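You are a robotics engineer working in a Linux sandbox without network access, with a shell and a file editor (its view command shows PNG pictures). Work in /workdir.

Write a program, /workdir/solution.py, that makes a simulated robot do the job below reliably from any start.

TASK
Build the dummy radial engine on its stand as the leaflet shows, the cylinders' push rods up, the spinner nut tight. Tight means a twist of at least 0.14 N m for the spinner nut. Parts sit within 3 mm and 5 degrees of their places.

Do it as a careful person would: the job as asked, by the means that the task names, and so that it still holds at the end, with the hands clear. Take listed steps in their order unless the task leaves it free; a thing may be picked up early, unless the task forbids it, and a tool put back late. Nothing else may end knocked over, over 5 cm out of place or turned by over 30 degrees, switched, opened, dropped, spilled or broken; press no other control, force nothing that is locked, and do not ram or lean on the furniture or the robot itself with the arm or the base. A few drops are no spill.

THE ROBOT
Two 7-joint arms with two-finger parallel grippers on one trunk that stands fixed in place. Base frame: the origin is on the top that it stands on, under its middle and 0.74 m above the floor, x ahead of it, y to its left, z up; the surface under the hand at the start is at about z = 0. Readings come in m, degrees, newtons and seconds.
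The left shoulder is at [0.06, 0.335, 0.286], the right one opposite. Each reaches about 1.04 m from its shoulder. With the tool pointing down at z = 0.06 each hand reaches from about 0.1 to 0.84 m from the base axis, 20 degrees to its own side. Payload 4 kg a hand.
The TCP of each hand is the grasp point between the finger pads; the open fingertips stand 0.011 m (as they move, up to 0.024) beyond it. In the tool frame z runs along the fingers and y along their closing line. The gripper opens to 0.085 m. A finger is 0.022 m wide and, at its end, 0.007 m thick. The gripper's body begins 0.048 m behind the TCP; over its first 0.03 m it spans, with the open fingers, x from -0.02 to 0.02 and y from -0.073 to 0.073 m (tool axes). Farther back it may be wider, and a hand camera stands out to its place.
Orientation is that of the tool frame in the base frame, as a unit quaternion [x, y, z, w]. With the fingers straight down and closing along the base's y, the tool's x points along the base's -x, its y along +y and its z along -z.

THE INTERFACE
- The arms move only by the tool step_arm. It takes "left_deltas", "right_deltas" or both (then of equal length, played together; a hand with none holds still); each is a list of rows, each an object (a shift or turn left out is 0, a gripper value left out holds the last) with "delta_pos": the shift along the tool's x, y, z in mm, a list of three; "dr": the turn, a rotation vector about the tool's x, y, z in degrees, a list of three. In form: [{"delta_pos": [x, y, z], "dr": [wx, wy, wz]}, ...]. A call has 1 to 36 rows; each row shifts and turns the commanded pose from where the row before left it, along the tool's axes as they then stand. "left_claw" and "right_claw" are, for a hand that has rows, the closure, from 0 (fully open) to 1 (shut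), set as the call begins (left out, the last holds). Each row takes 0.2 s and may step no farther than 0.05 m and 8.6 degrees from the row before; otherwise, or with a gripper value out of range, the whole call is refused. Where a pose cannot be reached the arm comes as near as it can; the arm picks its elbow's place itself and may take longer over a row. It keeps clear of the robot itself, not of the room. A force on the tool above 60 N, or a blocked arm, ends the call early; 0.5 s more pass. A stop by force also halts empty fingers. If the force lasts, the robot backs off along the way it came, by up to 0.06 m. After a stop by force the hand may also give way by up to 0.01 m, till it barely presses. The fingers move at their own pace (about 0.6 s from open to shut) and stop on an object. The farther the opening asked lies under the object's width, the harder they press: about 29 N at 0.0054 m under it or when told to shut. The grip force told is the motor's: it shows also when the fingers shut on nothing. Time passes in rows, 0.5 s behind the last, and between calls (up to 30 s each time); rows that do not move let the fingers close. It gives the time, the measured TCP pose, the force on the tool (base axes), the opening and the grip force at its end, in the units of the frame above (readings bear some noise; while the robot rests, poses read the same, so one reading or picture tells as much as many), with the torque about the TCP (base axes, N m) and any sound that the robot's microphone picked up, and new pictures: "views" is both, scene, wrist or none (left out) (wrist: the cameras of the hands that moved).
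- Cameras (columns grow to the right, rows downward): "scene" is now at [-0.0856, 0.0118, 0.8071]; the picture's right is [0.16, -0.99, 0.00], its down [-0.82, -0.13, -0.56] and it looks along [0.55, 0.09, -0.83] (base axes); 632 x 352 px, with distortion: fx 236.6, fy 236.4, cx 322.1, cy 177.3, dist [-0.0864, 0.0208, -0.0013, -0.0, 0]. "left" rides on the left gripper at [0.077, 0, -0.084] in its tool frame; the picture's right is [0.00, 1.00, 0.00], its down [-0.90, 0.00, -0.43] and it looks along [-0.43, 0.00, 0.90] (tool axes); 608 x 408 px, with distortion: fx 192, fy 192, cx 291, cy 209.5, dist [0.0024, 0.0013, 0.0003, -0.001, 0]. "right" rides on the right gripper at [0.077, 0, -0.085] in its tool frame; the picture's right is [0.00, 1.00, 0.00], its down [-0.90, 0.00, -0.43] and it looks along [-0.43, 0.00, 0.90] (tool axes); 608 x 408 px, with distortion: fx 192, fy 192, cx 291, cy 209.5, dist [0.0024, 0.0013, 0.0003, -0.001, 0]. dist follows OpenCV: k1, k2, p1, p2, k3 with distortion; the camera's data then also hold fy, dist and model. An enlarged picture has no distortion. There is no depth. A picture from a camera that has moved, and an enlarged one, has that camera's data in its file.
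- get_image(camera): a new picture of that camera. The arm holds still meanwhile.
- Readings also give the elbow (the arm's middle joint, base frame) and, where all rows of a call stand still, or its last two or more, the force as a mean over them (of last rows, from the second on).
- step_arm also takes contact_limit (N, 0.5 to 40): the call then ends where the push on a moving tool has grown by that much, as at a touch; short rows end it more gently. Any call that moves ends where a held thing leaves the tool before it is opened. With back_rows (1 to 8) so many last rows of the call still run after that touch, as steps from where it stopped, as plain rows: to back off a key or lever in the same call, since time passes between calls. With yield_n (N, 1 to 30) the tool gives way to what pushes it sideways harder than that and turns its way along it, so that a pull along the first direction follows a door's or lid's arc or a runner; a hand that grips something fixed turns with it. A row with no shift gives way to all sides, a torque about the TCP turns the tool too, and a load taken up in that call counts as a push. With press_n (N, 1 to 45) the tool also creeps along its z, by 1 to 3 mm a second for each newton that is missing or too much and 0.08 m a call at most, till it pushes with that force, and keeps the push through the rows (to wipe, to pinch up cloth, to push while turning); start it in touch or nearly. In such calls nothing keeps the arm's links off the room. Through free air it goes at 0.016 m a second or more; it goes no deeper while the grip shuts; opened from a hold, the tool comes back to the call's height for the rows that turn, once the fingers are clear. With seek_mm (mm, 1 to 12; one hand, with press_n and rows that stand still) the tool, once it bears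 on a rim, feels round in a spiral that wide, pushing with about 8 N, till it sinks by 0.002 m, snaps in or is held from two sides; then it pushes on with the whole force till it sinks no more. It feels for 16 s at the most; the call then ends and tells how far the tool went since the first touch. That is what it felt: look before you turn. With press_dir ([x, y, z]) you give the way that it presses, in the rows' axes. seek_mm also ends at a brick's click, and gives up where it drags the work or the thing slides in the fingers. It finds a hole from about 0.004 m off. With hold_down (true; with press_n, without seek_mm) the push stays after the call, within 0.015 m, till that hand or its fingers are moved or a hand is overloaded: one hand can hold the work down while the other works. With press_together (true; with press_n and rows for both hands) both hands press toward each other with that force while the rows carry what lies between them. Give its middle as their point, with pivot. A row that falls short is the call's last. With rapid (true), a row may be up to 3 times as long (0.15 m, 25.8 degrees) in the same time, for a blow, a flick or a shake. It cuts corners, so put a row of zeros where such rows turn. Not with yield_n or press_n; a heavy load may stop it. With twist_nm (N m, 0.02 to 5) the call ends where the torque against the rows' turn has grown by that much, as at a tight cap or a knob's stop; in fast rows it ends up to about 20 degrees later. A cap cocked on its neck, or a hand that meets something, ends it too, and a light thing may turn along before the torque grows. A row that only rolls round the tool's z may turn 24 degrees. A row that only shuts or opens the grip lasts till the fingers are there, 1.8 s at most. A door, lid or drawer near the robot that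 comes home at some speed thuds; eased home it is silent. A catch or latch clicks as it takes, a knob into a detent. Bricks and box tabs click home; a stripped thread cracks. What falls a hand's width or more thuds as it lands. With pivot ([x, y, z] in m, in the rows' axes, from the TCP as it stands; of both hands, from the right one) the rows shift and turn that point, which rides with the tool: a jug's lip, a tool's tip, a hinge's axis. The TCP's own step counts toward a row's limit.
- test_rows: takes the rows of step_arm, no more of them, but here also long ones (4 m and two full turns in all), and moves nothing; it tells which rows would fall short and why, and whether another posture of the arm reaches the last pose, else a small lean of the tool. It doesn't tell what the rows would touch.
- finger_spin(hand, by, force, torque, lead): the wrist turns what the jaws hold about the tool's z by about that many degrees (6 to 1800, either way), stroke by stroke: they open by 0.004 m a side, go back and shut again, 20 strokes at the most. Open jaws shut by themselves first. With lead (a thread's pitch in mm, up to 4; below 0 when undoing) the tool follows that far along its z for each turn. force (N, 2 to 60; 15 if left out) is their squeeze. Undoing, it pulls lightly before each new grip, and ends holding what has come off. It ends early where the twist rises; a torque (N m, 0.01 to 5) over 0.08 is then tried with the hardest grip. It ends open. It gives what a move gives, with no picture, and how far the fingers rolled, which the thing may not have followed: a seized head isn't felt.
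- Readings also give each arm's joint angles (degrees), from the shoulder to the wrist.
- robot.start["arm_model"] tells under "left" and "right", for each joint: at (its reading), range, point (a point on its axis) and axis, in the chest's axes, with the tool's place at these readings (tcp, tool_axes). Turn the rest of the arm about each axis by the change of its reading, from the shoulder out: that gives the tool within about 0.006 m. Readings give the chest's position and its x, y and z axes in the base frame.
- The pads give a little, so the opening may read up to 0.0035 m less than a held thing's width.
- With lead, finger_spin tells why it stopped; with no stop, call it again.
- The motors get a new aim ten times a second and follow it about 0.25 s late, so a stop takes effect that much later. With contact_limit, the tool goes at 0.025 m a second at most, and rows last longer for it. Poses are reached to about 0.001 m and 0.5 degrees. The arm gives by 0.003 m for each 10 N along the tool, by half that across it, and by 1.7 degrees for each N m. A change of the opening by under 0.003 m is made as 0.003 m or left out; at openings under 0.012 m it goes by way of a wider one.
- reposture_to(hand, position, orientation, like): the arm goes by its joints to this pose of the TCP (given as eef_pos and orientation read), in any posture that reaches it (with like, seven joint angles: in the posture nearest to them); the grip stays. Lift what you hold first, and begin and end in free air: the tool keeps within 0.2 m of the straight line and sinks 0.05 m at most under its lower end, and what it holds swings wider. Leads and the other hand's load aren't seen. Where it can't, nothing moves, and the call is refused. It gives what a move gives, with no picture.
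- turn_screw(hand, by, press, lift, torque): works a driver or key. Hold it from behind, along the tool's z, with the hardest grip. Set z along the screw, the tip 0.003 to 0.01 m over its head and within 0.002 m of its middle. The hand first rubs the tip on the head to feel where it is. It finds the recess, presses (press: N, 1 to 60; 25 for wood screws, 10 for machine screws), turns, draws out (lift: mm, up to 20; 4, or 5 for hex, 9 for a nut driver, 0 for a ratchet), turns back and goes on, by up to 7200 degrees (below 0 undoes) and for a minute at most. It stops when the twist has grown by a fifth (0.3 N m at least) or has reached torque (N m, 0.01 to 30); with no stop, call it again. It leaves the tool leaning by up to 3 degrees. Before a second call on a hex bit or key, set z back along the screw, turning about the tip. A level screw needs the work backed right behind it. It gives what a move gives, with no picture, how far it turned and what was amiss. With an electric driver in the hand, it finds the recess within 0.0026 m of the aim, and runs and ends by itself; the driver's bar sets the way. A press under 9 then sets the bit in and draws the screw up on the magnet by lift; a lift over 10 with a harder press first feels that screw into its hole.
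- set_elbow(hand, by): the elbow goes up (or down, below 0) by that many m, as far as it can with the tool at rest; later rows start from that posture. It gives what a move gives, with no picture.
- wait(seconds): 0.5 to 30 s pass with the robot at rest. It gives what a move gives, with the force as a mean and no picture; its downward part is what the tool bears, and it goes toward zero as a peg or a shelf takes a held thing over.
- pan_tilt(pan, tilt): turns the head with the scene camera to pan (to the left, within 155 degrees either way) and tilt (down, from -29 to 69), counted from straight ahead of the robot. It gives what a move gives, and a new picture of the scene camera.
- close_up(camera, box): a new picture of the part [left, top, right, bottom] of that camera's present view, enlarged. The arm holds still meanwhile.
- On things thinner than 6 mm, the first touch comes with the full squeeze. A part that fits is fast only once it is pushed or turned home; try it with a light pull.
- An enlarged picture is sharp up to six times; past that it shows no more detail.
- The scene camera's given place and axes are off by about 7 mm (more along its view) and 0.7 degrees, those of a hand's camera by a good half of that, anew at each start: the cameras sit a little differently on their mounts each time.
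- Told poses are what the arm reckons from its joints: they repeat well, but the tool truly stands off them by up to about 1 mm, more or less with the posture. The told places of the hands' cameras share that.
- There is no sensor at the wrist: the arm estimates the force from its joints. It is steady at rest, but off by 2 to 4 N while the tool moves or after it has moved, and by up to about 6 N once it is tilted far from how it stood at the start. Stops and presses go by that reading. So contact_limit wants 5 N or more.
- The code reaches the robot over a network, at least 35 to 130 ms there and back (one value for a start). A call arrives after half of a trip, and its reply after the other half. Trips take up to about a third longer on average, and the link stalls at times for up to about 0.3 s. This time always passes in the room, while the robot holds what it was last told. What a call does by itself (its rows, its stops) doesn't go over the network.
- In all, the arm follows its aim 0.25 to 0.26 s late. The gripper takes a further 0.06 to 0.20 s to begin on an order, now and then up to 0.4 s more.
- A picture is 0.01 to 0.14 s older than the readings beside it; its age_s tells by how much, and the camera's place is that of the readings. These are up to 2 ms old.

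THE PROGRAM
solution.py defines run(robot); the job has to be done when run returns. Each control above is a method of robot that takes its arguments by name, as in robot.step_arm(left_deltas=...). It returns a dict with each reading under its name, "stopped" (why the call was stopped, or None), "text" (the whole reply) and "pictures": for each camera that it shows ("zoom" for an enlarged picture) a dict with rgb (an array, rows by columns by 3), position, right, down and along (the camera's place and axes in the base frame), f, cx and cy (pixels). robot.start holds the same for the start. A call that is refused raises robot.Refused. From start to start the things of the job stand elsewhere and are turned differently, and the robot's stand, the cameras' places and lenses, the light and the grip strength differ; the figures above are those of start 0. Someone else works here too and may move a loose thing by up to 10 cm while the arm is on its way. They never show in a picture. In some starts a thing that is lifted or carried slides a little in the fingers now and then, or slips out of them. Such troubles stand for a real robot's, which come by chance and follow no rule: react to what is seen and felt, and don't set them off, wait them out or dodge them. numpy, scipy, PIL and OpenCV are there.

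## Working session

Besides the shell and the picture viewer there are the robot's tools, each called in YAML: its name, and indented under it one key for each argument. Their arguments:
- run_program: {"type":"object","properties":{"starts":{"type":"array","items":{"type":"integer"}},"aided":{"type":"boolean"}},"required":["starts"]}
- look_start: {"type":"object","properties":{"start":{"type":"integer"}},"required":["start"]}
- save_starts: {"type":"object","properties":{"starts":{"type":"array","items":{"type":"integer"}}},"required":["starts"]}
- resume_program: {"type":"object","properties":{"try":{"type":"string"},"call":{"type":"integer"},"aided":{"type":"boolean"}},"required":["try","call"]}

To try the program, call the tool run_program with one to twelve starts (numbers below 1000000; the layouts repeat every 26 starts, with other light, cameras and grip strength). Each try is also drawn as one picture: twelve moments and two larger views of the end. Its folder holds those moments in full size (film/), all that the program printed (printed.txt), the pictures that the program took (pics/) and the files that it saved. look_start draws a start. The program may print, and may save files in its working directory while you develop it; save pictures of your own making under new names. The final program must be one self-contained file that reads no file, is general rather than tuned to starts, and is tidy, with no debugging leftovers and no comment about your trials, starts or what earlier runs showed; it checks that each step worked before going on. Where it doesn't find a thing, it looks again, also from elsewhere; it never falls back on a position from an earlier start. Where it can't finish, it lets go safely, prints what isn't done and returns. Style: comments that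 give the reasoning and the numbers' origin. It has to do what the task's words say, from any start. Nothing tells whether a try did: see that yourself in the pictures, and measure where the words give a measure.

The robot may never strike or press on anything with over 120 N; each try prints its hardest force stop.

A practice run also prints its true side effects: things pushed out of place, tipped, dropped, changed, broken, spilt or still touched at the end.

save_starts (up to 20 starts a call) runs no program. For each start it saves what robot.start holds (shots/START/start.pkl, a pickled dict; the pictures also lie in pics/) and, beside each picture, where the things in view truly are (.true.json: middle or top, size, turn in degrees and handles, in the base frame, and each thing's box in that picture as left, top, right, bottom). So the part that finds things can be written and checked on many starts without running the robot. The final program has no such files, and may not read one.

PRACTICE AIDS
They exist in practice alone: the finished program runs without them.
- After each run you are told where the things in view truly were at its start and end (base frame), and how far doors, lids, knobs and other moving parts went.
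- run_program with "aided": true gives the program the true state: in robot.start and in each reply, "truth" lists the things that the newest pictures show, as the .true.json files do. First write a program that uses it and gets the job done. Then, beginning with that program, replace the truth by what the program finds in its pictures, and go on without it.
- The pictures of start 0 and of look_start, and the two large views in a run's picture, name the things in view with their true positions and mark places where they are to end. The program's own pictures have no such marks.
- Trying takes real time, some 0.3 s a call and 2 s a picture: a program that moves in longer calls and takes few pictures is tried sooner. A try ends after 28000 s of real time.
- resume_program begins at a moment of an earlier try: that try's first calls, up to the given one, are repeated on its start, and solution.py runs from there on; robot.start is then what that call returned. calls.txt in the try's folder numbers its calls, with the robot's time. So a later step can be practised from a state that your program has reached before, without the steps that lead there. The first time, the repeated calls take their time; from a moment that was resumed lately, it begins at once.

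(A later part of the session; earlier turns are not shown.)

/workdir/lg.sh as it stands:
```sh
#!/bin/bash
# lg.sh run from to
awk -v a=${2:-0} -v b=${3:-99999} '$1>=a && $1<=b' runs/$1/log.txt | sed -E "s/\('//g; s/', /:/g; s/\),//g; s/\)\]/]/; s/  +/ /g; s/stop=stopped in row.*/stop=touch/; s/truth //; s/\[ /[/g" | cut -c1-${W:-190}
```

```bash
cd /workdir && W=200 ./lg.sh 051_start394 0 9999 | tail -60; cat tmp/hw.py; wc -l src/*
```

```text
4 leaflet 1.45
52 calibrated left [0.96, 0.96, 0.78, 0.91, 0.93, 0.96] [0.69 0.31 0. ] [76.86 0.02 -83.78] [[-2.67 -0.31 -3.32] [0.44 -0.31 0.04]] [[399.11 157.13 43.28] [-0.01 0.05 -90.21]] 0.35
58 leaflet 1.59 [[10.18 -11.99 0. ] [0. 0. -0.]]
58 leaflet 1.69 [[1.82 -0.01 0. ] [0. 0. -0.7]]
61 survey 1 11
61 found 2 spinner nut yaw -28 up -0.00 m 1.89 [0.288 0.18 0.013] [spi:2.79 spi:2.7 spi:2.43] spinner d=[-0.9 0.5 -0. ] yaw 144.0 tilt 90
61 found 3 propeller yaw 166 up 1.00 m 2.10 [0.359 0.27 0.006] [pro:3.0] wooden p d=[-0.4 1. 0. ] yaw 166.0 tilt 0
61 found 4 cylinder yaw -123 up 1.00 m 2.17 [0.547 0.075 0.015] [cyl:3.07 spi:1.93 spi:1.91] finned c d=[-1.7 -0.9 0.4] yaw -123.0 tilt 0
61 found 5 cylinder yaw 10 up 1.00 m 2.10 [0.639 0.084 0.015] [cyl:3.0 spi:2.1 dri:1.87] finned c d=[-1.1 -0.8 0.4] yaw 10.0 tilt 0
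61 found 6 cylinder yaw -97 up 1.00 m 2.17 [0.532 0.276 0.015] [cyl:3.07 spi:2.09 spi:2.07] finned c d=[-0.7 -0. 0.4] yaw -97.0 tilt 0
61 found 7 cover yaw -0 up 1.00 m 2.43 [0.171 0.133 0.015] [cov:3.33 spi:1.5 spi:1.43] crankcas d=[-1. 1. -0.] yaw 40.0 tilt 0
61 found 8 cylinder yaw 155 up 1.00 m 2.21 [0.673 0.284 0.015] [cyl:3.11 spi:2.64 spi:2.56] finned c d=[-0.6 -0.6 0.4] yaw 154.0 tilt 0
61 found 9 cylinder yaw 30 up 1.00 m 2.19 [0.779 0.248 0.015] [cyl:3.09 spi:2.39 spi:2.2] finned c d=[-0.6 -0.9 0.4] yaw 30.0 tilt 0
61 found 10 ignition ring yaw -0 up 1.00 m 2.41 [0.068 0.23 0.005] [ign:3.31] ignition d=[-0.8 1.5 -0. ] yaw -107.0 tilt 0
61 found 11 cylinder yaw 98 up 1.00 m 2.11 [0.761 0.097 0.015] [cyl:3.01 spi:1.94 cov:1.93] finned c d=[-0.8 -0.7 0.4] yaw 97.0 tilt 0
61 found 12 drive hub yaw -0 up 1.00 m 2.62 [0.019 0.129 0.006] [dri:3.52 spi:2.41 spi:2.39] drive hu d=[-0.8 1.9 -0. ] yaw 132.0 tilt 0
80 survey 13 2
80 found 14 spinner nut yaw -22 up -0.00 m 2.17 [0.288 0.18 0.013] [spi:3.07 spi:2.98 spi:2.66] spinner d=[-0.9 0.4 -0. ] yaw 144.0 tilt 90
80 found 15 None [0.207 0.305 0.012] [] washer p d=[8.8 -15.6 1. ] yaw -159.0 tilt 0
85 survey 16 3
85 found 17 propeller yaw 166 up 1.00 m 2.28 [0.359 0.269 0.006] [pro:3.18 pro:3.18] wooden p d=[-0.4 0. 0. ] yaw 166.0 tilt 0
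85 found 18 washer yaw -0 up 1.00 m 2.36 [0.198 0.322 0.016] [was:3.06 spi:2.0 spi:1.94] propelle d=[0.2 0.7 -0. ] yaw -159.0 tilt 0
85 found 19 cylinder yaw -64 up 1.00 m 1.97 [0.596 0.309 0.015] [cyl:2.87 cyl:2.54 cyl:2.1] finned c d=[-0.4 -1. 0.4] yaw -64.0 tilt 0
96 survey 20 1
96 found 21 cylinder yaw -97 up 1.00 m 2.05 [0.532 0.277 0.015] [cyl:2.95 cyl:2.94 spi:2.19] finned c d=[-0.9 0.5 0.4] yaw -97.0 tilt 0
96 PLAN washer left [0.198 0.322 0.016] span 24 leans [45.] open 40 cost 118 fetch 
107 survey 22 1
107 found 23 washer yaw 0 up 1.00 m 2.62 [0.197 0.322 0.016] [was:3.47 was:3.15 was:2.09] propelle d=[-0.5 1.1 -0. ] yaw -159.0 tilt 0
107 glide margin [0.017]
113 shut z=33.2 off=[[0. 0.1 0.2] [-0.11 0.21 0.27]] F=[-0.4 -1.5 0.3] w=23.5 stop=None
129 edge propelle d=[-8. -23. 10.] yaw -173.0 tilt 0
143 faces z=31.5 off=[[-0.07 0.12 -0.14] [-0.11 0.01 0.17]] F=[0. -0.3 0.4] w=0.0 stop=None
144 PRINT Not finished: the washer slipped out. Still to be fitted: washer, cylinder, cylinder, cylinder, cylinder, cylinder, cylinder, cylinder, cover, ignition ring, drive hub, propeller, spinner nu

STEPS[:] = [WASHER] + [k for k in STEPS if k is not WASHER]
def build(self):
    self.prepare()
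    options = Planner.options
    want = {}
    Planner.options = lambda s, t, p, only_righting=False: (q for q in options(s, t, p, only_righting) if q.fetch and q.arm is want.get('arm', q.arm) and round(q.grasp.leans[0]) == want.get('lean', round(q.grasp.leans[0])))
    def step():
        try:
            if self.upset: self.recover()
            plan = self.approach(); self.pick_up(plan); return plan
        except Setback as e:
            print('Setback', e); self.upset = True
    for lean in 45, 30:
        want.update(lean=lean, arm=self.builder)
        if self.planner.plan(self.bench.loose(WASHER)): break
    plan = step(); arm = plan.arm
    # stand it on edge
    done = False
    for place in self.planner.free_spots(plan.thing, plan.points)[:20]:
        for turn in range(0, 360, 45):
            for roll in 90, -90:
                local = plan.grasp.tool; line = local[:3, 1]
                pose = WASHER.lying(about('z', turn) @ nudge(np.r_[0, 0, 0, line * roll * DEG]), place); tool = pose @ local
                way = [shift(z=.1) @ tool, tool, tool @ shift(z=-.07)]
                if tool[2, 2] < -.45 and len(arm.postures_for(way)): done = True; break
            if done: break
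        if done: break
    arm.travel(way); arm.glide(shift(z=.02) @ tool); arm.glide(shift(z=-.002) @ tool, contact_limit=5); self.let_go(arm)
    arm.look(apply(pose, WASHER.shape.middle), .1); log('edge', truth_near(WASHER, apply(pose, WASHER.shape.middle)))
    t = min((t for t in TRUTH if t['name'] == 'propeller washer'), key=lambda t: 0)
    grips = [frame(np.r_[t['centre'][:2], 0.007 + fingertip(.004)]) @ about('z', heading(pose[:3, 2]) + s) @ FINGERS_DOWN for s in (90, -90)]
    _, g = arm.travel_any([shift(z=.08) @ g, g] for g in grips)
    arm.set_fingers(.04); arm.glide(g, contact_limit=7); arm.set_fingers(0); st(arm, 'faces')
    flat = Thing(WASHER, shift(z=PEG_HEIGHT)); plan.grasp = Grasp(flat, WASHER.grips[0], 0, False)
    arm.load, arm.held = WASHER, inv(plan.grasp.tool); arm.rise(.1); st(arm, 'lifted')
    self.recover(); arm.look(); log('after', truth_near(WASHER, plan.goal[0][:3, 3]))
    for n in range(8):
        want.clear(); want.update(arm=self.cell.arms[n // 2 % 2])
        self.look_closer()
        if not self.planner.plan(self.bench.loose(WASHER)): want.clear()
        if plan := step():
            try: self.set_down(plan)
            except Setback as e: print('Setback', e); self.upset = True
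    Planner.options = options
Job.build = build
   108 src/a_head.py
   252 src/b_shapes.py
   234 src/c_view.py
   375 src/d_arm.py
   109 src/e_cell.py
   292 src/f_survey.py
   264 src/g_plan.py
   489 src/h_job.py
  2123 total
```

```bash
cd /workdir && ./build.sh final && python tmp/lint.py; awk 'length>120' solution.py | wc -l; grep -n "DEV\|TRUTH\|truth" solution.py | head; wc -l solution.py; cat src/h_job.py
```

```text
unused def run
undefined set()
0
2093 solution.py

# ---------------------------------------------------------------- the job

TIGHT = 0.14                # N m
NUT_PITCH = 1.25            # mm, an M8 thread


class Job:
    def __init__(self, cell):
        self.cell, self.room, self.bench = cell, cell.room, Bench(cell)
        self.planner = Planner(self.bench)
        self.builder = self.planner.builder
        self.calibrated = []
        self.plan = None            # the one being carried out
        self.upset = False          # whether a step was broken off, so that the hands may be anywhere

    def prepare(self):
        """Take stock before building, while the table round the stand is open to view."""
        self.call_up(self.builder)
        if arm := self.hover(self.room.stand[:3, 3], 0.48, facing=-self.room.leaflet[:3, 1]):
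            self.bench.refine_leaflet(arm.look())
        for _ in islice(self.looks(), 3):
            if self.bench.complete():
                break

    def call_up(self, arm):
        """Send the other arm out of the way; calibrate this one's camera before its first work."""
        for other in self.cell.arms:
            if other is not arm:
                other.park()
        if arm in self.calibrated:
            return
        engine = self.bench.engine_shape()
        if arm is self.builder:
            stand = arm.calibrate(engine, self.room.stand)
            # The stand's middle line runs through the slot that points at the wall.
            self.room.stand = min((stand @ about('z', k * 360 / 7) for k in range(7)),
                                  key=lambda pose: heading_change(pose, self.room.table @ about('z', 90)))
        else:
            with suppress(Setback):         # fetching gets by with the camera's told place
                arm.calibrate(engine, self.room.stand)
        self.calibrated.append(arm)

    # ---- finding

    def hover(self, place, distance, facing=None):
        """Bring a hand's camera as nearly above a place as it can get; gives that arm, if there is one.

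        facing: the way that should lie at the picture's top, where the fingers hide nothing.
        """
        for arm in sorted(self.cell.arms, key=lambda arm: arm is not self.builder):
            top = arm.pose[:3, 0] if facing is None else facing
            turns = sorted(range(0, 360, 30), key=lambda turn: -about('z', turn)[:3, 0] @ top)
            for (farther, lean), turn in product(((1, 25), (1, 5), (1.05, 45), (1.15, -15)), turns):
                pose = arm.pose_to_see(place * [1, 1, 0], distance * farther, turn, lean)
                if len(arm.postures_for([pose])):
                    with suppress(Setback):
                        self.call_up(arm)
                        arm.travel([pose])
                        return arm
                    break
        return None

    def look_at(self, place, distance, again=None):
        """Bring what is known of the things round a place up to date, from above it."""
        if arm := self.hover(place, distance):
            self.bench.survey(arm, place, 1.3 * distance, again)

    def look_with_head(self):
        """The head is not exact, but with both arms parked it overlooks the whole table."""
        for arm in self.cell.arms:
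            arm.park()
        self.cell.head.align(self.bench.engine_shape(), self.room.stand)
        self.bench.survey(self.cell.head, self.room.stand[:3, 3], 0.62)

    def look_at_strangers(self):
        """What could not be told from afar may be a part that lies in shadow or askew."""
        places = [place for place, outline in self.bench.strangers if self.room.from_stand(place) < 0.5
                  and np.ptp(outline, axis=0).max() < 2.6 * self.bench.due.shape.radius + 0.02]
        for place in sorted(places, key=self.room.from_stand)[:4]:
            if not self.bench.complete():
                self.look_at(place, 0.24)

    def look_closer(self):
        """Make sure of the doubtful things, for as long as a part is missing."""
        for thing in [thing for thing in self.bench.things if not thing.sure]:
            if thing in self.bench.things and not self.bench.complete():
                self.look_at(thing.middle, 0.24, thing)

    def looks(self):
        """Look for parts from one place after another, yielding after each."""
        stand = self.room.stand[:3, 3]
        looks = [partial(self.look_at, stand, 0.48), self.look_with_head, self.look_at_strangers]
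        for aside in (0.3, -0.1), (-0.3, -0.1), (0, -0.2), (0.4, 0.25), (-0.4, 0.25):
            looks += [partial(self.look_at, stand + self.room.table[:3, :2] @ aside, 0.45)]
        for look in looks + [self.look_at_strangers]:
            with suppress(Setback):
                look()
            self.look_closer()
            yield

    def choose(self):
        """The next plan. For as long as there is none, the table is looked at from elsewhere."""
        self.look_closer()
        for _ in chain([None], self.looks()):
            if plan := self.planner.clear_rim() or self.planner.plan(self.bench.loose(self.bench.due)):
                return plan
            if plan := self.planner.make_room():
                return plan
        raise Unfinished(f'no {self.bench.due.name} can be found and reached')

    # ---- picking up and setting down

    def approach(self):
        """Bring a hand over a part, and look again from there, till plan and sight agree."""
        plan = self.choose()
        for _ in range(5):
            self.plan, arm, thing = plan, plan.arm, plan.thing
            log_plan(plan)  # DEV
            self.call_up(arm)
            arm.travel(plan.way)
            arm.set_fingers(plan.opening)
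            self.bench.survey(arm, thing.middle, 0.14, again=thing)
            seen = [new for new in self.bench.loose(thing.kind) if norm(new.middle - thing.middle) < 0.03]
            plan = self.planner.plan(seen)
            if not (plan and plan.arm is arm and arm.is_near(plan.way[0])):
                self.planner.failed.append(self.plan)
                plan = plan or self.choose()
            elif arm.can_glide(plan.way):
                if abs(arm.opening - plan.opening) > 3 * MM:
                    arm.set_fingers(plan.opening)
                return plan
        raise Setback(f'the {thing.kind.name} cannot be made out from close by')

    def drag(self, plan):
        """Press on the part with about 8 N (the arm gives 3 mm for 10 N) and draw it along."""
        arm, (_, touch, end, above) = plan.arm, plan.way
        plan.thing.sure = False
        arm.glide(shift(z=0.02) @ touch)
        arm.glide(shift(z=-2.5 * MM) @ touch, contact_limit=10)
        st(arm, 'press')  # DEV
        if arm.pose[2, 3] > touch[2, 3] + 3 * MM:
            raise Setback(f'the fingers met something over the {plan.thing.kind.name}')
        arm.glide(shift(z=arm.aim[2, 3] - end[2, 3]) @ end, stride=0.004)
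        st(arm, 'dragged')  # DEV
        arm.glide(above)
        plan.thing.pose = plan.goal[0]
        self.bench.survey(arm, plan.thing.middle, 0.14, again=plan.thing)

    def pick_up(self, plan):
        """Go down by feel over the last 45 mm; the width that the fingers stop at tells whether they have the part."""
        arm, thing, grasp, (_, tool, *way_out) = plan.arm, plan.thing, plan.grasp, plan.way
        thing.sure = False          # if the fingers miss it, it has to be looked at anew
        arm.glide(tool @ shift(z=-0.045))
        if not arm.glide(tool, contact_limit=7) and norm((arm.aim - tool)[:3, 3]) > 2 * MM:
            raise Setback(f'the fingers met something beside the {thing.kind.name}')
        arm.set_fingers(0)
        st(arm, 'shut')  # DEV
        # The pads give by up to 3.5 mm; a part that is taken aslant may turn in them and get narrower still.
        if not -(10 if plan.fetch else 4) * MM < arm.opening - grasp.span < 4 * MM:
            raise Setback(f'the fingers missed the {thing.kind.name}')
        self.bench.things.remove(thing)
        arm.load, arm.held, arm.plan = thing.kind, inv(grasp.tool), plan
        for pose in way_out:
            arm.glide(pose)

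    @staticmethod
    def measure_load(arm):
        """Find the part's pose in the fingers, and tell whether that worked.

        They centre it, but it may have been taken off its middle or have slid down. One picture
        hardly tells the two apart, so the smaller and the downward shifts are preferred. A true
        fit has a merit over 1.1, a wrong one about 0.6.
        """
        kind, shape = arm.load, arm.load.shape
        view = arm.look(apply(arm.aim @ arm.held, shape.middle), 0.15 if kind is CYLINDER else 0.11)
        expected, axes = view.tool @ arm.held, about('z', heading(view.tool[:3, 1]) - 90)
        leeway = (0.7, 0.3, 0.5, 0.2, 1 if kind in (CYLINDER, PROPELLER) else 0.3,
                  {CYLINDER: 0.5, PROPELLER: 2}.get(kind, 0))
        steps = [(x, 0, 0) for x in np.arange(-12, 12.1, 1.5)] + [(0, 0, -z) for z in np.arange(1.5, 10, 1.5)]
        starts = [frame(apply(axes, step) * MM) @ expected for step in steps]
        if kind is PROPELLER:           # its round hub may also have turned
            starts += [expected @ about('z', turn) for turn in range(-30, 31, 3)]
        fits = []
        for start in starts:
            pose, share = view.refine(shape, start, leeway, axes, (8, 5, 3, 3))
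            doubt = np.abs(apply(inv(axes), (pose - expected)[:3, 3])) / MM @ (0.025, 0, 0.015)
            fits += [(merit + share - doubt, pose) for merit, _ in view.search(shape, [pose], 0)]
        merit, pose = max(fits, key=lambda fit: fit[0], default=(0, expected))
        log_held(arm, view, expected, pose, merit)  # DEV
        if merit < 0.85 or wrong_way_up(view, kind, pose):
            return False
        arm.held = inv(view.tool) @ pose
        return True

    @staticmethod
    def let_go(arm, play=8 * MM):
        arm.load = None
        arm.set_fingers(arm.opening + play)
        arm.glide(arm.aim @ shift(z=-0.07))

    def set_down(self, plan):
        """Lower the load onto its free spot till it touches the table."""
        arm, kind, (pose, way) = plan.arm, plan.thing.kind, plan.goal
        # Till the load is down the spot counts as taken, so that one which fails is not chosen again.
        self.bench.strangers.append((pose[:3, 3], apply(pose, kind.shape.cloud)))
        arm.travel(way)
        arm.glide(shift(z=0.035) @ way[1])
        known = self.measure_load(arm)
        if arm.glide(shift(z=0.006) @ pose @ inv(arm.held), contact_limit=8):
            arm.glide(shift(z=-2 * MM) @ pose @ inv(arm.held), contact_limit=5)
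        st(arm, 'set down')  # DEV
        if known and self.height_over(arm, pose) > 0.012:
            raise Setback(f'something lies where the {kind.name} was to be put down')
        self.bench.strangers.pop()
        self.bench.things.append(Thing(kind, pose, 2, sure=known and plan.grasp.rights))     # on its side it may roll
        if arm.opening < ON_EDGE:           # a finger pushes it over
            arm.load = None
            arm.set_fingers(0.025)
            arm.glide(arm.aim @ shift(y=0.02))
        self.let_go(arm, 12 * MM)

    # ---- fitting

    @staticmethod
    def height_over(arm, seat):
        return (arm.pose @ arm.held - seat)[2, 3]

    def feel_for_wall(self, arm, seat, out):
        """Correct a cylinder's place in the fingers by two touches: its inner flange on the wall's
        top, and then its outer flange, which reaches 3 mm lower, against the wall's face."""
        on_top = WALL_TOP + 9.7 * MM - CYLINDER.seat
        arm.glide(seat @ shift(out, 0, on_top + 8 * MM) @ inv(arm.held))
        if not arm.glide(seat @ shift(out, 0, on_top - 6 * MM) @ inv(arm.held), stride=1.5 * MM, contact_limit=5):
            arm.held = inv(arm.pose) @ shift(z=on_top - self.height_over(arm, seat)) @ arm.pose @ arm.held
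        st(arm, 'feel top')  # DEV
        arm.glide(seat @ shift(out, 0, on_top + 1.2 * MM) @ inv(arm.held))
        if not arm.glide(seat @ shift(-8 * MM, 0, on_top + 1.2 * MM) @ inv(arm.held), stride=1.5 * MM, contact_limit=5):
            miss = -0.6 * MM - (inv(seat) @ arm.pose @ arm.held)[0, 3]
            log('feel', miss / MM)  # DEV
            arm.held = inv(arm.pose) @ frame(miss * seat[:3, 0]) @ arm.pose @ arm.held
        st(arm, 'feel face')  # DEV

    def slide_into_slot(self, arm, seat, attempt):
        """The flanges leave 0.6 mm on each side of the wall, so they go in one after the other.

        The larger, outer one passes the wall's top with room to spare and is then drawn against
        the wall, which puts the inner one clear of it. Later attempts go by feel.
        """
        if attempt:
            self.feel_for_wall(arm, seat, (4.5 * MM, 1.5 * MM)[attempt - 1])
        for out, up in np.array([(2, 26), (2, 22), (-0.8, 22), (-0.8, 17), (0, 3), (0, -2)][2 * bool(attempt):]) * MM:
            arm.glide(seat @ shift(out, 0, up) @ inv(arm.held), contact_limit=8)
            if self.height_over(arm, seat) > max(up, 2 * MM) + 2 * MM:
                return False
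        return True

    def lower_onto_shaft(self, arm, seat):
        """The shaft's tip guides a hole that is within 1 mm. Where the part catches, on the tip or
        on the shoulder under the thread, the hand feels for the way."""
        kind = arm.load
        on_tip = SHAFT_TOP - kind.seat
        # The height to aim at and the one that counts as home. The fingertips reach below the thin washer,
        # so it is let go a little above its seat. The nut comes to rest on the thread, 5 mm under the tip.
        end, home = {WASHER: (7 * MM, 11 * MM), NUT: (on_tip - 8 * MM, on_tip - 2.5 * MM)}.get(kind, (-2 * MM, 3 * MM))
        entry = COVER.shape.top + COVER.seat - RING.seat if kind is RING else on_tip    # a ring meets the cover's boss
        arm.glide(shift(z=on_tip + 4 * MM) @ seat @ inv(arm.held))
        for _ in range(4):
            arm.glide(shift(z=end - self.height_over(arm, seat)) @ arm.aim, contact_limit=6 if kind is NUT else 8)
            if self.height_over(arm, seat) < home:
                return True
            log('caught', round(self.height_over(arm, seat) / MM, 1))  # DEV
            arm.press_down([{'delta_pos': [0, 0, 0]}] * 3, 9, seek_mm=4)
            if self.height_over(arm, seat) > entry - 2.5 * MM:
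                break
        return False

    def spin(self, arm, degrees, torque, **options):
        """Turn the nut on; tells whether the twist rose to the torque."""
        arm.command('finger_spin', None, hand=arm.side, by=degrees, force=15, torque=torque, **options)
        stop = self.cell.reading['stopped']
        log('spin', torque, stop, self.cell.reading.get('fingers rolled'))  # DEV
        if stop and 'twist' not in stop:
            raise Unfinished(f'the nut cannot be turned: {stop}')
        return stop is not None

    def tighten(self, arm):
        """Run the nut down, tighten it, and prove that it bears the twist.

        A weak grip slides round it at about 0.2 N m, so only the tightening asks for that much.
        """
        for _ in range(6):
            if self.spin(arm, 1080, TIGHT, lead=NUT_PITCH):
                self.spin(arm, 45, TIGHT + 0.08)
                if self.spin(arm, 30, TIGHT + 0.02) and abs(self.cell.reading['fingers rolled']) < 15:
                    return True
        return False

    @contextmanager
    def off_the_nut(self, arm):
        """Take the hand off the nut for a while. What fails meanwhile shows in the last check."""
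        on_nut = arm.aim
        self.let_go(arm)
        with suppress(Setback):
            yield
        if not arm.is_near(on_nut @ shift(z=-0.07)):
            grips = [on_nut @ about('z', turn) for turn in range(0, 360, 30)]
            _, on_nut = arm.travel_any([grip @ shift(z=-0.07), grip] for grip in grips)
        arm.glide(on_nut, contact_limit=7)

    def screw_down(self, arm, seat):
        """Catch the thread under a light push, and give the nut two of its six turns. The propeller is set square
        then, while it is still free. Should it turn under the nut, that is loosened by a turn for another attempt."""
        for _ in range(NUT_START // 50):
            arm.press_down([{'dr': [0, 0, 10]}] * 5, 5)
        arm.load = None
        self.spin(arm, 720, TIGHT, lead=NUT_PITCH)
        for attempt in range(3):
            if attempt:
                self.spin(arm, -360, 4 * TIGHT, lead=-NUT_PITCH)
            # The hand drifts along the nut. Fingers that reach the washer turn it too, so they keep 1 mm in reserve.
            nut = seat @ shift(z=((1 if attempt else 4) * NUT_PITCH + 1) * MM)
            log('too low', round((nut @ arm.plan.grasp.tool - arm.aim)[2, 3] / MM, 2))  # DEV
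            arm.rise((nut @ arm.plan.grasp.tool - arm.aim)[2, 3])
            with self.off_the_nut(arm):
                self.square_up(arm)
            tight = self.tighten(arm)
            log('height', ((arm.aim - seat @ arm.plan.grasp.tool)[:3, 3] / MM).round(2))  # DEV
            with self.off_the_nut(arm):
                if abs(self.propeller_turn(arm)) < 4:
                    break
        return tight

    def propeller_turn(self, arm):
        """By how many degrees the propeller stands off its place. A true fit has a merit over 1."""
        view, seat = arm.look(), self.planner.seats(PROPELLER)[0]
        view.screens += self.bench.engine()
        poses = [seat @ about('z', turn) for turn in range(-90, 90)]
        for merit, pose in view.search(PROPELLER.shape, poses, 0, view.colours['wood'], keep=1):
            log('square', round(heading((inv(seat) @ pose)[:3, 0])), round(merit, 2), truth_near(PROPELLER, seat[:3, 3]))  # DEV
            if merit > 0.7:
                return heading((inv(seat) @ pose)[:3, 0])
        raise Setback('the propeller cannot be made out on the engine')

    def square_up(self, arm):
        """If the propeller has turned, lead it back with the fingers astride a blade.

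        A twisted blade rolls in a grip, so they leave it 2 to 3 mm a side, and it trails them by 2.5 degrees.
        """
        seat = self.planner.seats(PROPELLER)[0]
        holds = [about('z', blade) @ shift(65 * MM, 0, fingertip(28 * MM) - 1 * MM) @ about('z', side) @ FINGERS_DOWN
                 for blade, side in product((0, 180), repeat=2)]
        for _ in range(3):
            if abs(turn := self.propeller_turn(arm)) < 1.5:
                return
            angles = np.linspace(turn, -2.5 * np.sign(turn), 2 + int(abs(turn) / 15))
            arcs = [[seat @ about('z', angle) @ hold for angle in angles] for hold in holds]
            _, astride, *arc, above = arm.travel_any([shift(z=0.08) @ arc[0], *arc, shift(z=0.08) @ arc[-1]]
                                                     for arc in arcs)
            arm.set_fingers(45 * MM)
            if arm.glide(astride, contact_limit=7) or norm((arm.aim - astride)[:3, 3]) < 2 * MM:
                arm.set_fingers(28 * MM)
                st(arm, 'astride')  # DEV
                for pose in arc:
                    arm.glide(pose, stride=4 * MM)
                st(arm, 'led')  # DEV
                arm.set_fingers(45 * MM)
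            arm.rise(above[2, 3] - arm.aim[2, 3])

    def is_seated(self, arm, part):
        """Whether a close-up shows the part within the task's 3 mm and 5 degrees of its place."""
        shape = part.kind.shape
        view = arm.look(part.middle, 0.15)
        view.screens += self.bench.engine()
        starts = [part.pose] + [pose for _, pose in view.search(shape, [part.pose], 2 * MM)]
        pose, share = max((view.refine(shape, start, (1, 1, 1, 1, 1, 2)) for start in starts), key=lambda fit: fit[1])
        log_fitted(view, part, pose, share)  # DEV
        return share > 0.45 and norm((pose - part.pose)[:3, 3]) < 3 * MM and heading_change(pose, part.pose) < 5

    def fit(self, plan):
        """Put the load on the engine, measuring it in the fingers before each attempt, and check it there."""
        arm, kind, (seat, way) = plan.arm, plan.thing.kind, plan.goal
        arm.travel(way)
        entry = 28 * MM if kind is CYLINDER else SHAFT_TOP - kind.seat + 8 * MM
        for attempt in range(3):
            arm.glide(shift(z=entry) @ seat @ inv(arm.held))
            if not self.measure_load(arm):
                raise Setback(f'the {kind.name} sits askew in the fingers')
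            went_in = self.slide_into_slot(arm, seat, attempt) if kind is CYLINDER else self.lower_onto_shaft(arm, seat)
            log('depth', fmt(inv(seat) @ arm.pose @ arm.held), arm.force, went_in)  # DEV
            if went_in:
                break
            arm.rise(entry - self.height_over(arm, seat))
        else:
            raise Setback(f'the {kind.name} does not go on')
        tight = kind is not NUT or self.screw_down(arm, seat)
        self.let_go(arm)
        if kind is PROPELLER:
            self.room.posts.append((0.118, 0.125))
            with suppress(Setback):
                self.square_up(arm)
        part = Thing(kind, seat)
        seated = self.is_seated(arm, part)
        arm.rise(max(0.03, CARRY_HEIGHT + 0.01 - arm.aim[2, 3]))
        if not (seated or self.is_seated(arm, part)) or not tight:
            raise Unfinished(f'the {kind.name} is not home')
        self.bench.fitted.append(part)

    # ---- the whole

    def recover(self):
        """After a setback: get the hands up, and put down what they still hold."""
        self.cell.call('wait', seconds=2)       # what fell comes to rest
        for arm in self.cell.arms:
            arm.aim = arm.pose
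            if arm.load is None and arm.aim[2, 3] < 0.2 and arm.squeezes:
                arm.set_fingers(max(arm.opening + 8 * MM, 0.03))
            if arm.aim[2, 3] < 0.2:
                with suppress(Shortfall):       # a stretched arm rises less; its next route goes on from there
                    arm.rise(min(0.1, 0.2 - arm.aim[2, 3]))
            if arm.load:
                plan = arm.plan
                plan.points = self.bench.obstacles()
                plan.goal = self.planner.way_to_spot(plan)
                if plan.goal is None:
                    raise Setback(f'there is no place to put the {arm.load.name} down')
                self.set_down(plan)
        self.upset = False

    def advance(self):
        """Move parts till one more sits on the engine."""
        self.planner.failed = []
        for _ in range(16):
            snapshot(self)  # DEV
            try:
                if self.upset:
                    self.recover()
                plan = self.approach()
                if plan.grasp is None:
                    self.drag(plan)
                    continue
                self.pick_up(plan)
                if not plan.fetch:
                    return self.fit(plan)
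                self.set_down(plan)
            except Setback as setback:
                print(f'Setback: {setback}.')
                if isinstance(setback, Slip):
                    below = setback.kind.lying(UPRIGHT, setback.place)      # where to look for it first
                    self.bench.things.append(Thing(setback.kind, below, sure=False))
                self.upset = True
                self.planner.failed += [self.plan] * (self.plan is not None)
        raise Unfinished(f'the {self.bench.due.name} could not be fitted')

    def build(self):
        self.prepare()
        for _ in STEPS:
            self.advance()
        if abs(self.propeller_turn(self.builder)) > 5:
            raise Unfinished('the propeller has turned under the nut')

    def withdraw(self):
        """Leave the hands empty and clear. What cannot be put on a free spot goes back where it was taken."""
        with suppress(Setback):
            self.recover()
        for arm in self.cell.arms:
            with suppress(Setback):
                if arm.load:
                    plan = arm.plan
                    plan.goal = plan.thing.pose, [plan.way[-1], plan.way[1], plan.way[0]]
                    self.set_down(plan)
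                arm.park()


def run(robot):
    cell = Cell(robot)
    try:
        cell.room = survey_room(cell)
    except Setback as setback:
        print(f'Nothing is done: {setback}.')
        return
    job = Job(cell)
    try:
        job.build()
        print('The engine is built and its nut is tight.')
    except Exception as trouble:        # whatever it is, the hands must still be emptied
        left = ', '.join(kind.name for kind in STEPS[len(job.bench.fitted):]) or 'nothing'
        print(f'Not finished: {trouble}. Still to be fitted: {left}.')
    job.withdraw()
```

```bash
cd /workdir && cat src/a_head.py src/b_shapes.py
```

```text
"""Build the dummy radial engine on its stand.

The leaflet's order: seven cylinders into the crankcase's slots (push rods up), then the cover,
the ignition ring, the drive hub, the propeller, the washer and the spinner nut.

The head camera finds the stand, the table, the leaflet and the wall behind it. A hand camera is
calibrated on the stand, and every part is found, measured in the fingers and checked in its place
by fitting a model of its edges to close-ups. Long moves are planned in joint space, since the
robot keeps clear of itself but not of the room.

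Lengths are in m and poses are 4 x 4 matrices in the base frame, unless a comment says otherwise.
"""
from contextlib import contextmanager, suppress
from functools import cache, cached_property, partial
from itertools import chain, islice, product

import cv2
import numpy as np
from numpy.linalg import inv, norm
from scipy.optimize import least_squares
from scipy.spatial import ConvexHull, KDTree
from scipy.spatial.transform import Rotation

MM = 1e-3
DEG = np.pi / 180
UP = np.array([0.0, 0.0, 1.0])


class Setback(Exception):
    """A step did not work; it may be tried again."""


class Refusal(Setback):
    """The robot would not make a move; nothing has moved."""


class Shortfall(Setback):
    """A move went only as far as the arm reaches."""


class Slip(Setback):
    """A part has left the fingers."""

    def __init__(self, kind, place):
        super().__init__(f'the {kind.name} slipped out')
        self.kind, self.place = kind, place


class Unfinished(Exception):
    """The job cannot go on."""


# ---------------------------------------------------------------- poses

def frame(position=(0, 0, 0), rotation=np.eye(3)):
    pose = np.eye(4)
    pose[:3, :3], pose[:3, 3] = rotation, position
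    return pose


def shift(x=0.0, y=0.0, z=0.0):
    return frame((x, y, z))


def about(axis, degrees):
    return frame(rotation=Rotation.from_euler(axis, degrees, degrees=True).as_matrix())


def nudge(step):
    """The pose of a shift (first three numbers) and a rotation vector (last three)."""
    return frame(step[:3], Rotation.from_rotvec(step[3:]).as_matrix())


def step_of(pose):
    """The inverse of nudge."""
    return np.r_[pose[:3, 3], Rotation.from_matrix(pose[:3, :3]).as_rotvec()]


def between(start, end, stride, degrees):
    """Even steps along the straight way from one pose to another, the last being the end."""
    step = step_of(inv(start) @ end)
    count = int(max(norm(step[:3]) / stride, norm(step[3:]) / (degrees * DEG))) + 1
    return [start @ nudge(step * (k + 1) / count) for k in range(count)]


def apply(pose, points):
    return np.asarray(points) @ pose[:3, :3].T + pose[:3, 3]


def heading(vector):
    return np.degrees(np.arctan2(vector[1], vector[0]))


def heading_change(a, b):
    """The angle between two poses' turns, in degrees."""
    return norm(step_of(inv(a) @ b)[3:]) / DEG


def off_segment(points, a, b):
    """Distance of points from the segment a-b; all three broadcast."""
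    along = b - a
    share = ((points - a) * along).sum(-1) / np.maximum((along * along).sum(-1), 1e-12)
    return norm(points - a - np.clip(share, 0, 1)[..., None] * along, axis=-1)


FINGERS_DOWN = about('x', 180)      # the tool's z down, its x (the camera's side) along x
ON_ITS_SIDE = about('y', 90)        # lays a z axis along x


# ---------------------------------------------------------------- models of the things
# All sizes are in mm and were measured by triangulation from close-ups of the kit.

def box(xs, ys, zs):
    return np.array([[x, y, z] for x in xs for y in ys for z in zs]) * MM


def lathe(*profile, sides=40):
    """Corners of a body of revolution about z, from (radius, height) pairs."""
    a = np.arange(sides) * 2 * np.pi / sides
    return np.vstack([np.column_stack([r * np.cos(a), r * np.sin(a), np.full(sides, z)])
                      for r, z in profile]) * MM


def rounded_box(xs, ys, zs, radius):
    ball = lathe(*[(radius * np.cos(a), radius * np.sin(a)) for a in np.linspace(-90, 90, 9) * DEG],
                 sides=16)
    core = box(*[(low + radius, high - radius) for low, high in (xs, ys, zs)])
    return (core[:, None] + ball).reshape(-1, 3)


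class Shape:
    """Convex solids and the edges that a camera can see on them.

    rims are further circles about z as (radius, height, +1 or -1 for the side they face): the
    mouths of holes and seams, which convex solids cannot have. A polished shape mirrors what is around it.
    """

    def __init__(self, solids, rims=(), spacing=1.5 * MM, polished=False):
        self.hulls, self.rims, self.spacing = [ConvexHull(corners) for corners in solids], rims, spacing
        self.polished = polished
        self.solids = [hull.points[hull.vertices] for hull in self.hulls]
        # The sides of each solid's bounding box count as faces too: that keeps gap() tight at sharp edges.
        sides = np.vstack([np.eye(3), -np.eye(3)])
        boxes = [np.column_stack([sides, -(solid @ sides.T).max(0)]) for solid in self.solids]
        self.planes = [np.unique(np.vstack([hull.equations, bounds]).round(6), axis=0)
                       for hull, bounds in zip(self.hulls, boxes)]
        corners = np.vstack(self.solids)
        self.middle, self.top = (corners.min(0) + corners.max(0)) / 2, corners[:, 2].max()
        self.radius = norm(corners - self.middle, axis=1).max()

    @cached_property
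    def edges(self):
        """Points along all edges, their tangents and the normals of the two faces that meet there."""
        rows = [self._edges_of(k, hull) for k, hull in enumerate(self.hulls)]
        for radius, height, side in self.rims:
            rim = lathe((radius, height), sides=max(24, int(2 * np.pi * radius * MM / self.spacing)))
            tangent = np.cross(UP, rim) / (radius * MM)
            rows.append(np.hstack([rim, tangent, np.tile(side * UP, (len(rim), 1)), 0 * rim]))
        return np.split(np.vstack(rows), 4, axis=1)

    @cached_property
    def cloud(self):
        """Points all over the shape, about 3 mm apart."""
        points = self.edges[0]
        return points[np.unique((points / (3 * MM)).round(), axis=0, return_index=True)[1]]

    def _edges_of(self, index, hull):
        rows, normals = [], hull.equations[:, :3]
        for i, (triangle, neighbours) in enumerate(zip(hull.simplices, hull.neighbors)):
            for corner, j in enumerate(neighbours):
                if i < j and normals[i] @ normals[j] < 0.9999:
                    a, b = hull.points[np.delete(triangle, corner)]
                    count = max(1, round(norm(b - a) / self.spacing))
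                    rest = np.r_[(b - a) / norm(b - a), normals[i], normals[j]]
                    rows += [np.r_[a + (b - a) * (k + 0.5) / count, rest] for k in range(count)]
        rows = np.array(rows)
        for k, planes in enumerate(self.planes):
            if k != index:
                rows = rows[(rows[:, :3] @ planes[:, :3].T + planes[:, 3]).max(1) > 0.02 * MM]
        return rows

    def hides(self, eye, points):
        """Which points this shape hides from the eye (both in the shape's frame)."""
        rays = points - eye
        end = 1 - 0.3 * MM / norm(rays, axis=1)
        hidden = np.zeros(len(points), bool)
        for planes in self.planes:
            rate = rays @ planes[:, :3].T + 1e-12
            at = -(planes[:, :3] @ eye + planes[:, 3] + 0.03 * MM) / rate
            enter, leave = np.where(rate < 0, at, 0).max(1), np.where(rate > 0, at, 1).min(1)
            hidden |= enter < np.minimum(leave, end)
        return hidden

    def edges_seen(self, eye):
        """Points and tangents of the outline and of the creases (over 30 degrees) in sight."""
        points, tangents, face_a, face_b = self.edges
        front_a, front_b = (((eye - points) * face).sum(1) > 0 for face in (face_a, face_b))
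        crease = (face_a * face_b).sum(1) < 0.85
        index = np.flatnonzero((front_a != front_b) | (front_a & crease))
        index = index[~self.hides(eye, points[index])]
        return points[index], tangents[index]

    def gap(self, points):
        """A lower bound of the points' distance from the shape; negative inside it."""
        return np.min([(points @ planes[:, :3].T + planes[:, 3]).max(-1) for planes in self.planes], axis=0)


def fingertip(opening):
    """How far the fingertips stand beyond the TCP; they swing on links 57.5 mm long."""
    return np.sqrt((57.5 * MM) ** 2 - (opening / 2 - 5.7 * MM) ** 2) - 33 * MM


def hand_shape(opening, camera=True):
    """Both fingers, the gripper's body and its camera, in the tool frame."""
    half, tip = opening / 2 / MM, fingertip(opening) / MM
    finger = np.vstack([box((-x, x), (half, y), (z,)) for x, y, z in
                        ((11, half + 8, tip), (11, half + 13, tip - 4), (20, half + 32, tip - 45),
                         (20, 69, -75), (20, 69, -95))])
    solids = [finger, finger * [1, -1, 1], box((-22, 22), (-45, 45), (-48, -200))]
    return Shape(solids + [box((-45, 100), (-55, 55), (-75, -200))] * camera)


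def stand_shape():
    """Origin on the shaft's axis at the red plate's top, x through the middle of a slot.

    The crankcase is a heptagonal wall from 30 to 35 mm out and 24.5 mm high. Its slots are
    14.7 mm wide, chamfered at the mouth, and end 6 mm over the plate.
    """
    mitre = np.tan(np.pi / 7)
    solids = [lathe((92, -4), (92, 0), sides=96), lathe((4, 0), (4, 91.8), (3, 96), sides=24)]
    for k in range(7):
        for side in (1, -1):
            post = [[r, side * t, z] for r in (30, 35.1) for t, z in
                    ((7.35, 0), (7.35, 23.15), (8.7, 24.5), (r * mitre, 24.5), (r * mitre, 0))]
            solids.append(apply(about('z', k * 360 / 7), np.array(post) * MM))
        solids.append(apply(about('z', k * 360 / 7), box((30, 35.1), (-7.35, 7.35), (0, 6))))
    return Shape(solids, spacing=2.5 * MM)


def cylinder_shape():
    """Origin in the neck between the two flanges, x toward the head, the push rods on top."""
    rod = apply(ON_ITS_SIDE, lathe((1, 0), sides=12))
    solids = [box((-5.55, -3.15), (-9.9, 9.9), (-9.7, 9.7)),
              box((3.2, 5.75), (-12.85, 12.85), (-12.7, 12.7)),
              apply(ON_ITS_SIDE, lathe((7, -3.15), (7, 3.2), sides=24)),
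              apply(ON_ITS_SIDE, lathe((12.6, 5.75), (12.6, 46.5), sides=24))]
    for side in (1, -1):
        solids.append(rounded_box((44.75, 57.65), (2.8, 11.15), (5.4, 18.1), 2.5) * [1, side, 1])
        ends = np.array([[8.7, side * 4.2, 14.2], [44.75, side * 6.6, 15.3]]) * MM
        solids.append(np.vstack([rod + end for end in ends]))
    return Shape(solids)


def disc(radius, height, chamfer):
    return lathe((radius - chamfer, 0), (radius, chamfer), (radius, height - chamfer),
                 (radius - chamfer, height))


def bored_disc(radius, height, polished=False):
    return Shape([disc(radius, height, 0.4)], [(4.2, height, 1), (4.2, 0, -1)], polished=polished)


def ring_shape():
    """Put together from wedges, so that the table shows through it."""
    profile = (16.5, 0), (21, 0), (23, 2), (23, 8), (21, 10), (16.5, 10)
    corners = lathe(*profile, sides=24).reshape(len(profile), 24, 3)
    return Shape([corners[:, [k - 1, k]].reshape(-1, 3) for k in range(24)])


def cover_shape():
    return Shape([lathe((34.5, 0), (34.5, 4), sides=64), lathe((28.4, 4), (24, 14)),
                  lathe((15, 14), (15, 28.8), (13.8, 30))], [(4.2, 30, 1), (4.2, 0, -1)])


def propeller_shape():
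    """The hub, and the blades along x as flat outlines at half its height."""
    outline = ((12, 5.5), (45, 11.5), (65, 12), (90, 9), (108, 5), (114, 1))
    blade = np.array([[r, side * half, z] for r, half in outline
                      for side in (1, -1) for z in (5.9, 6.1)]) * MM
    return Shape([disc(12, 12, 0.4), blade, blade * [-1, 1, 1]], [(4.2, 12, 1), (4.2, 0, -1)])


def nut_shape():
    """A fluted collar 15 mm high under a dome."""
    profile = ((13, 0), (13, 15), (12.4, 19.5), (10.4, 25), (7.6, 29), (4, 31.8), (1, 33))
    return Shape([lathe(*profile, sides=32)], [(4.2, 0, -1), (13.1, 15, 1), (13.1, 15, -1)], polished=True)


class Kind:
    """One kind of part.

    rests: the turns in which it can lie, the usual ones first; usual: how many those are.
    grips: ways to hold it for fitting, best first, as (a point on the tool's axis, the fingers'
        closing line, their span), all in the part's frame; spare_grips: ways only to move it.
    floor: how low the fingertips may reach beside it while it is upright.
    seat: its height over the plate on the finished engine.
    """

    def __init__(self, name, shape, colour, floor, seat, rests, grips, spare_grips=(), usual=1):
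        self.name, self.shape, self.colour, self.usual = name, shape, colour, usual
        self.floor, self.seat, self.grips, self.spare_grips = floor * MM, seat * MM, grips, list(spare_grips)
        self.rests = [frame(rest[:3, 3]) @ self.lying(rest) for rest in rests]
        # Spheres that enclose it; a long part takes a row of small ones.
        self.balls = ([(shape.middle, shape.radius)] if shape.radius < 0.05 else
                      [(shape.middle + [x, 0, 0], 0.022) for x in np.linspace(-0.1, 0.1, 7)])

    def lying(self, turn, place=(0, 0)):
        """The pose in which it is turned so and touches the table, with its middle over a place."""
        pose = frame(rotation=turn[:3, :3])
        lowest = apply(pose, np.vstack(self.shape.solids))[:, 2].min()
        return frame(np.r_[place[:2] - apply(pose, self.shape.middle)[:2], -lowest]) @ pose


def grip(point, line, span):
    return np.array(point) * MM, np.array(line), span * MM


def all_round(height, span):
    return [grip((0, 0, height), about('z', turn)[:3, 1], span) for turn in range(0, 360, 15)]


def aslant(shape):
    """Grips between the outermost places along lines in the y-z plane."""
    corners, grips = np.vstack(shape.solids), []
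    for line in [about('x', 22.5 * k)[:3, 1] for k in range(16) if k % 8]:
        along = corners @ line
        low, high = (corners[np.abs(along - end) < 0.01 * MM].mean(0) for end in (along.min(), along.max()))
        grips.append(((low + high) / 2, line, np.ptp(along)))
    return grips


UPRIGHT, PEG_HEIGHT = np.eye(4), 14 * MM
CYLINDER = Kind('cylinder', cylinder_shape(), 'grey', -8, 13.6,
                [UPRIGHT, about('x', 90), about('x', -90), about('x', 180) @ about('y', 4), about('y', -90)],
                [grip((x, 0, 0), (0, 1, 0), 25.5) for x in (24, 31, 17)],
                [grip((x, 0, 0), (0, -1, 0), 25.5) for x in (24, 31, 17, 10, 40)]
                + [grip((x, 0, 0), (0, 1, 0), 25.5) for x in (10, 40)]
                + [grip((26, 0, 5), (way, 0, 0), 63.2) for way in (1, -1)])
COVER = Kind('cover', cover_shape(), 'grey', 17, 24.5, [UPRIGHT, about('x', 180)], all_round(30, 30))
RING = Kind('ignition ring', ring_shape(), 'gold', 2, 38.5, [UPRIGHT], all_round(16, 46))
HUB = Kind('drive hub', bored_disc(13, 12, polished=True), 'grey', 2, 54.5, [UPRIGHT, ON_ITS_SIDE], all_round(15, 26))
PROPELLER = Kind('propeller', propeller_shape(), 'wood', 2, 66.5, [UPRIGHT], all_round(16, 24)[::12])
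WASHER = Kind('washer', bored_disc(12, 4), 'blue', -5.5, 78.5, [shift(z=PEG_HEIGHT), UPRIGHT],
              all_round(11, 24), usual=2)
NUT = Kind('spinner nut', nut_shape(), 'grey', 3, 82.5, [ON_ITS_SIDE, about('y', 99), UPRIGHT], all_round(14, 26),
           aslant(nut_shape()), usual=3)
STEPS = [CYLINDER] * 7 + [COVER, RING, HUB, PROPELLER, WASHER, NUT]
PUSH_RODS = Shape(CYLINDER.shape.solids[-3::2])

STAND = stand_shape()
PLATE_HEIGHT, PLATE_RADIUS = 43 * MM, 92 * MM
WALL_TOP, SHAFT_TOP = 24.5 * MM, 96 * MM

PLATE = Shape(STAND.solids[:1])
FOOT = Shape([box((-66, 66), (-66, 66), (-43, -31))])       # the board under the plate
PEG = Shape([lathe((36, 0), (36, 5)), lathe((9, 5), (9, 14), (4, 22))])        # the washer's holder

# The leaflet is an A3 board that leans back on a prop; its origin is the middle of its lower edge and it faces +y.
LEAFLET = Shape([np.array([[x, y, z] for x in (-210, 210) for y, z in section]) * MM for section in
                 (((0, 0), (-151, 267), (-5, 0)), ((-6, 0), (-105, 180), (-193, 0)))], spacing=10 * MM)
```

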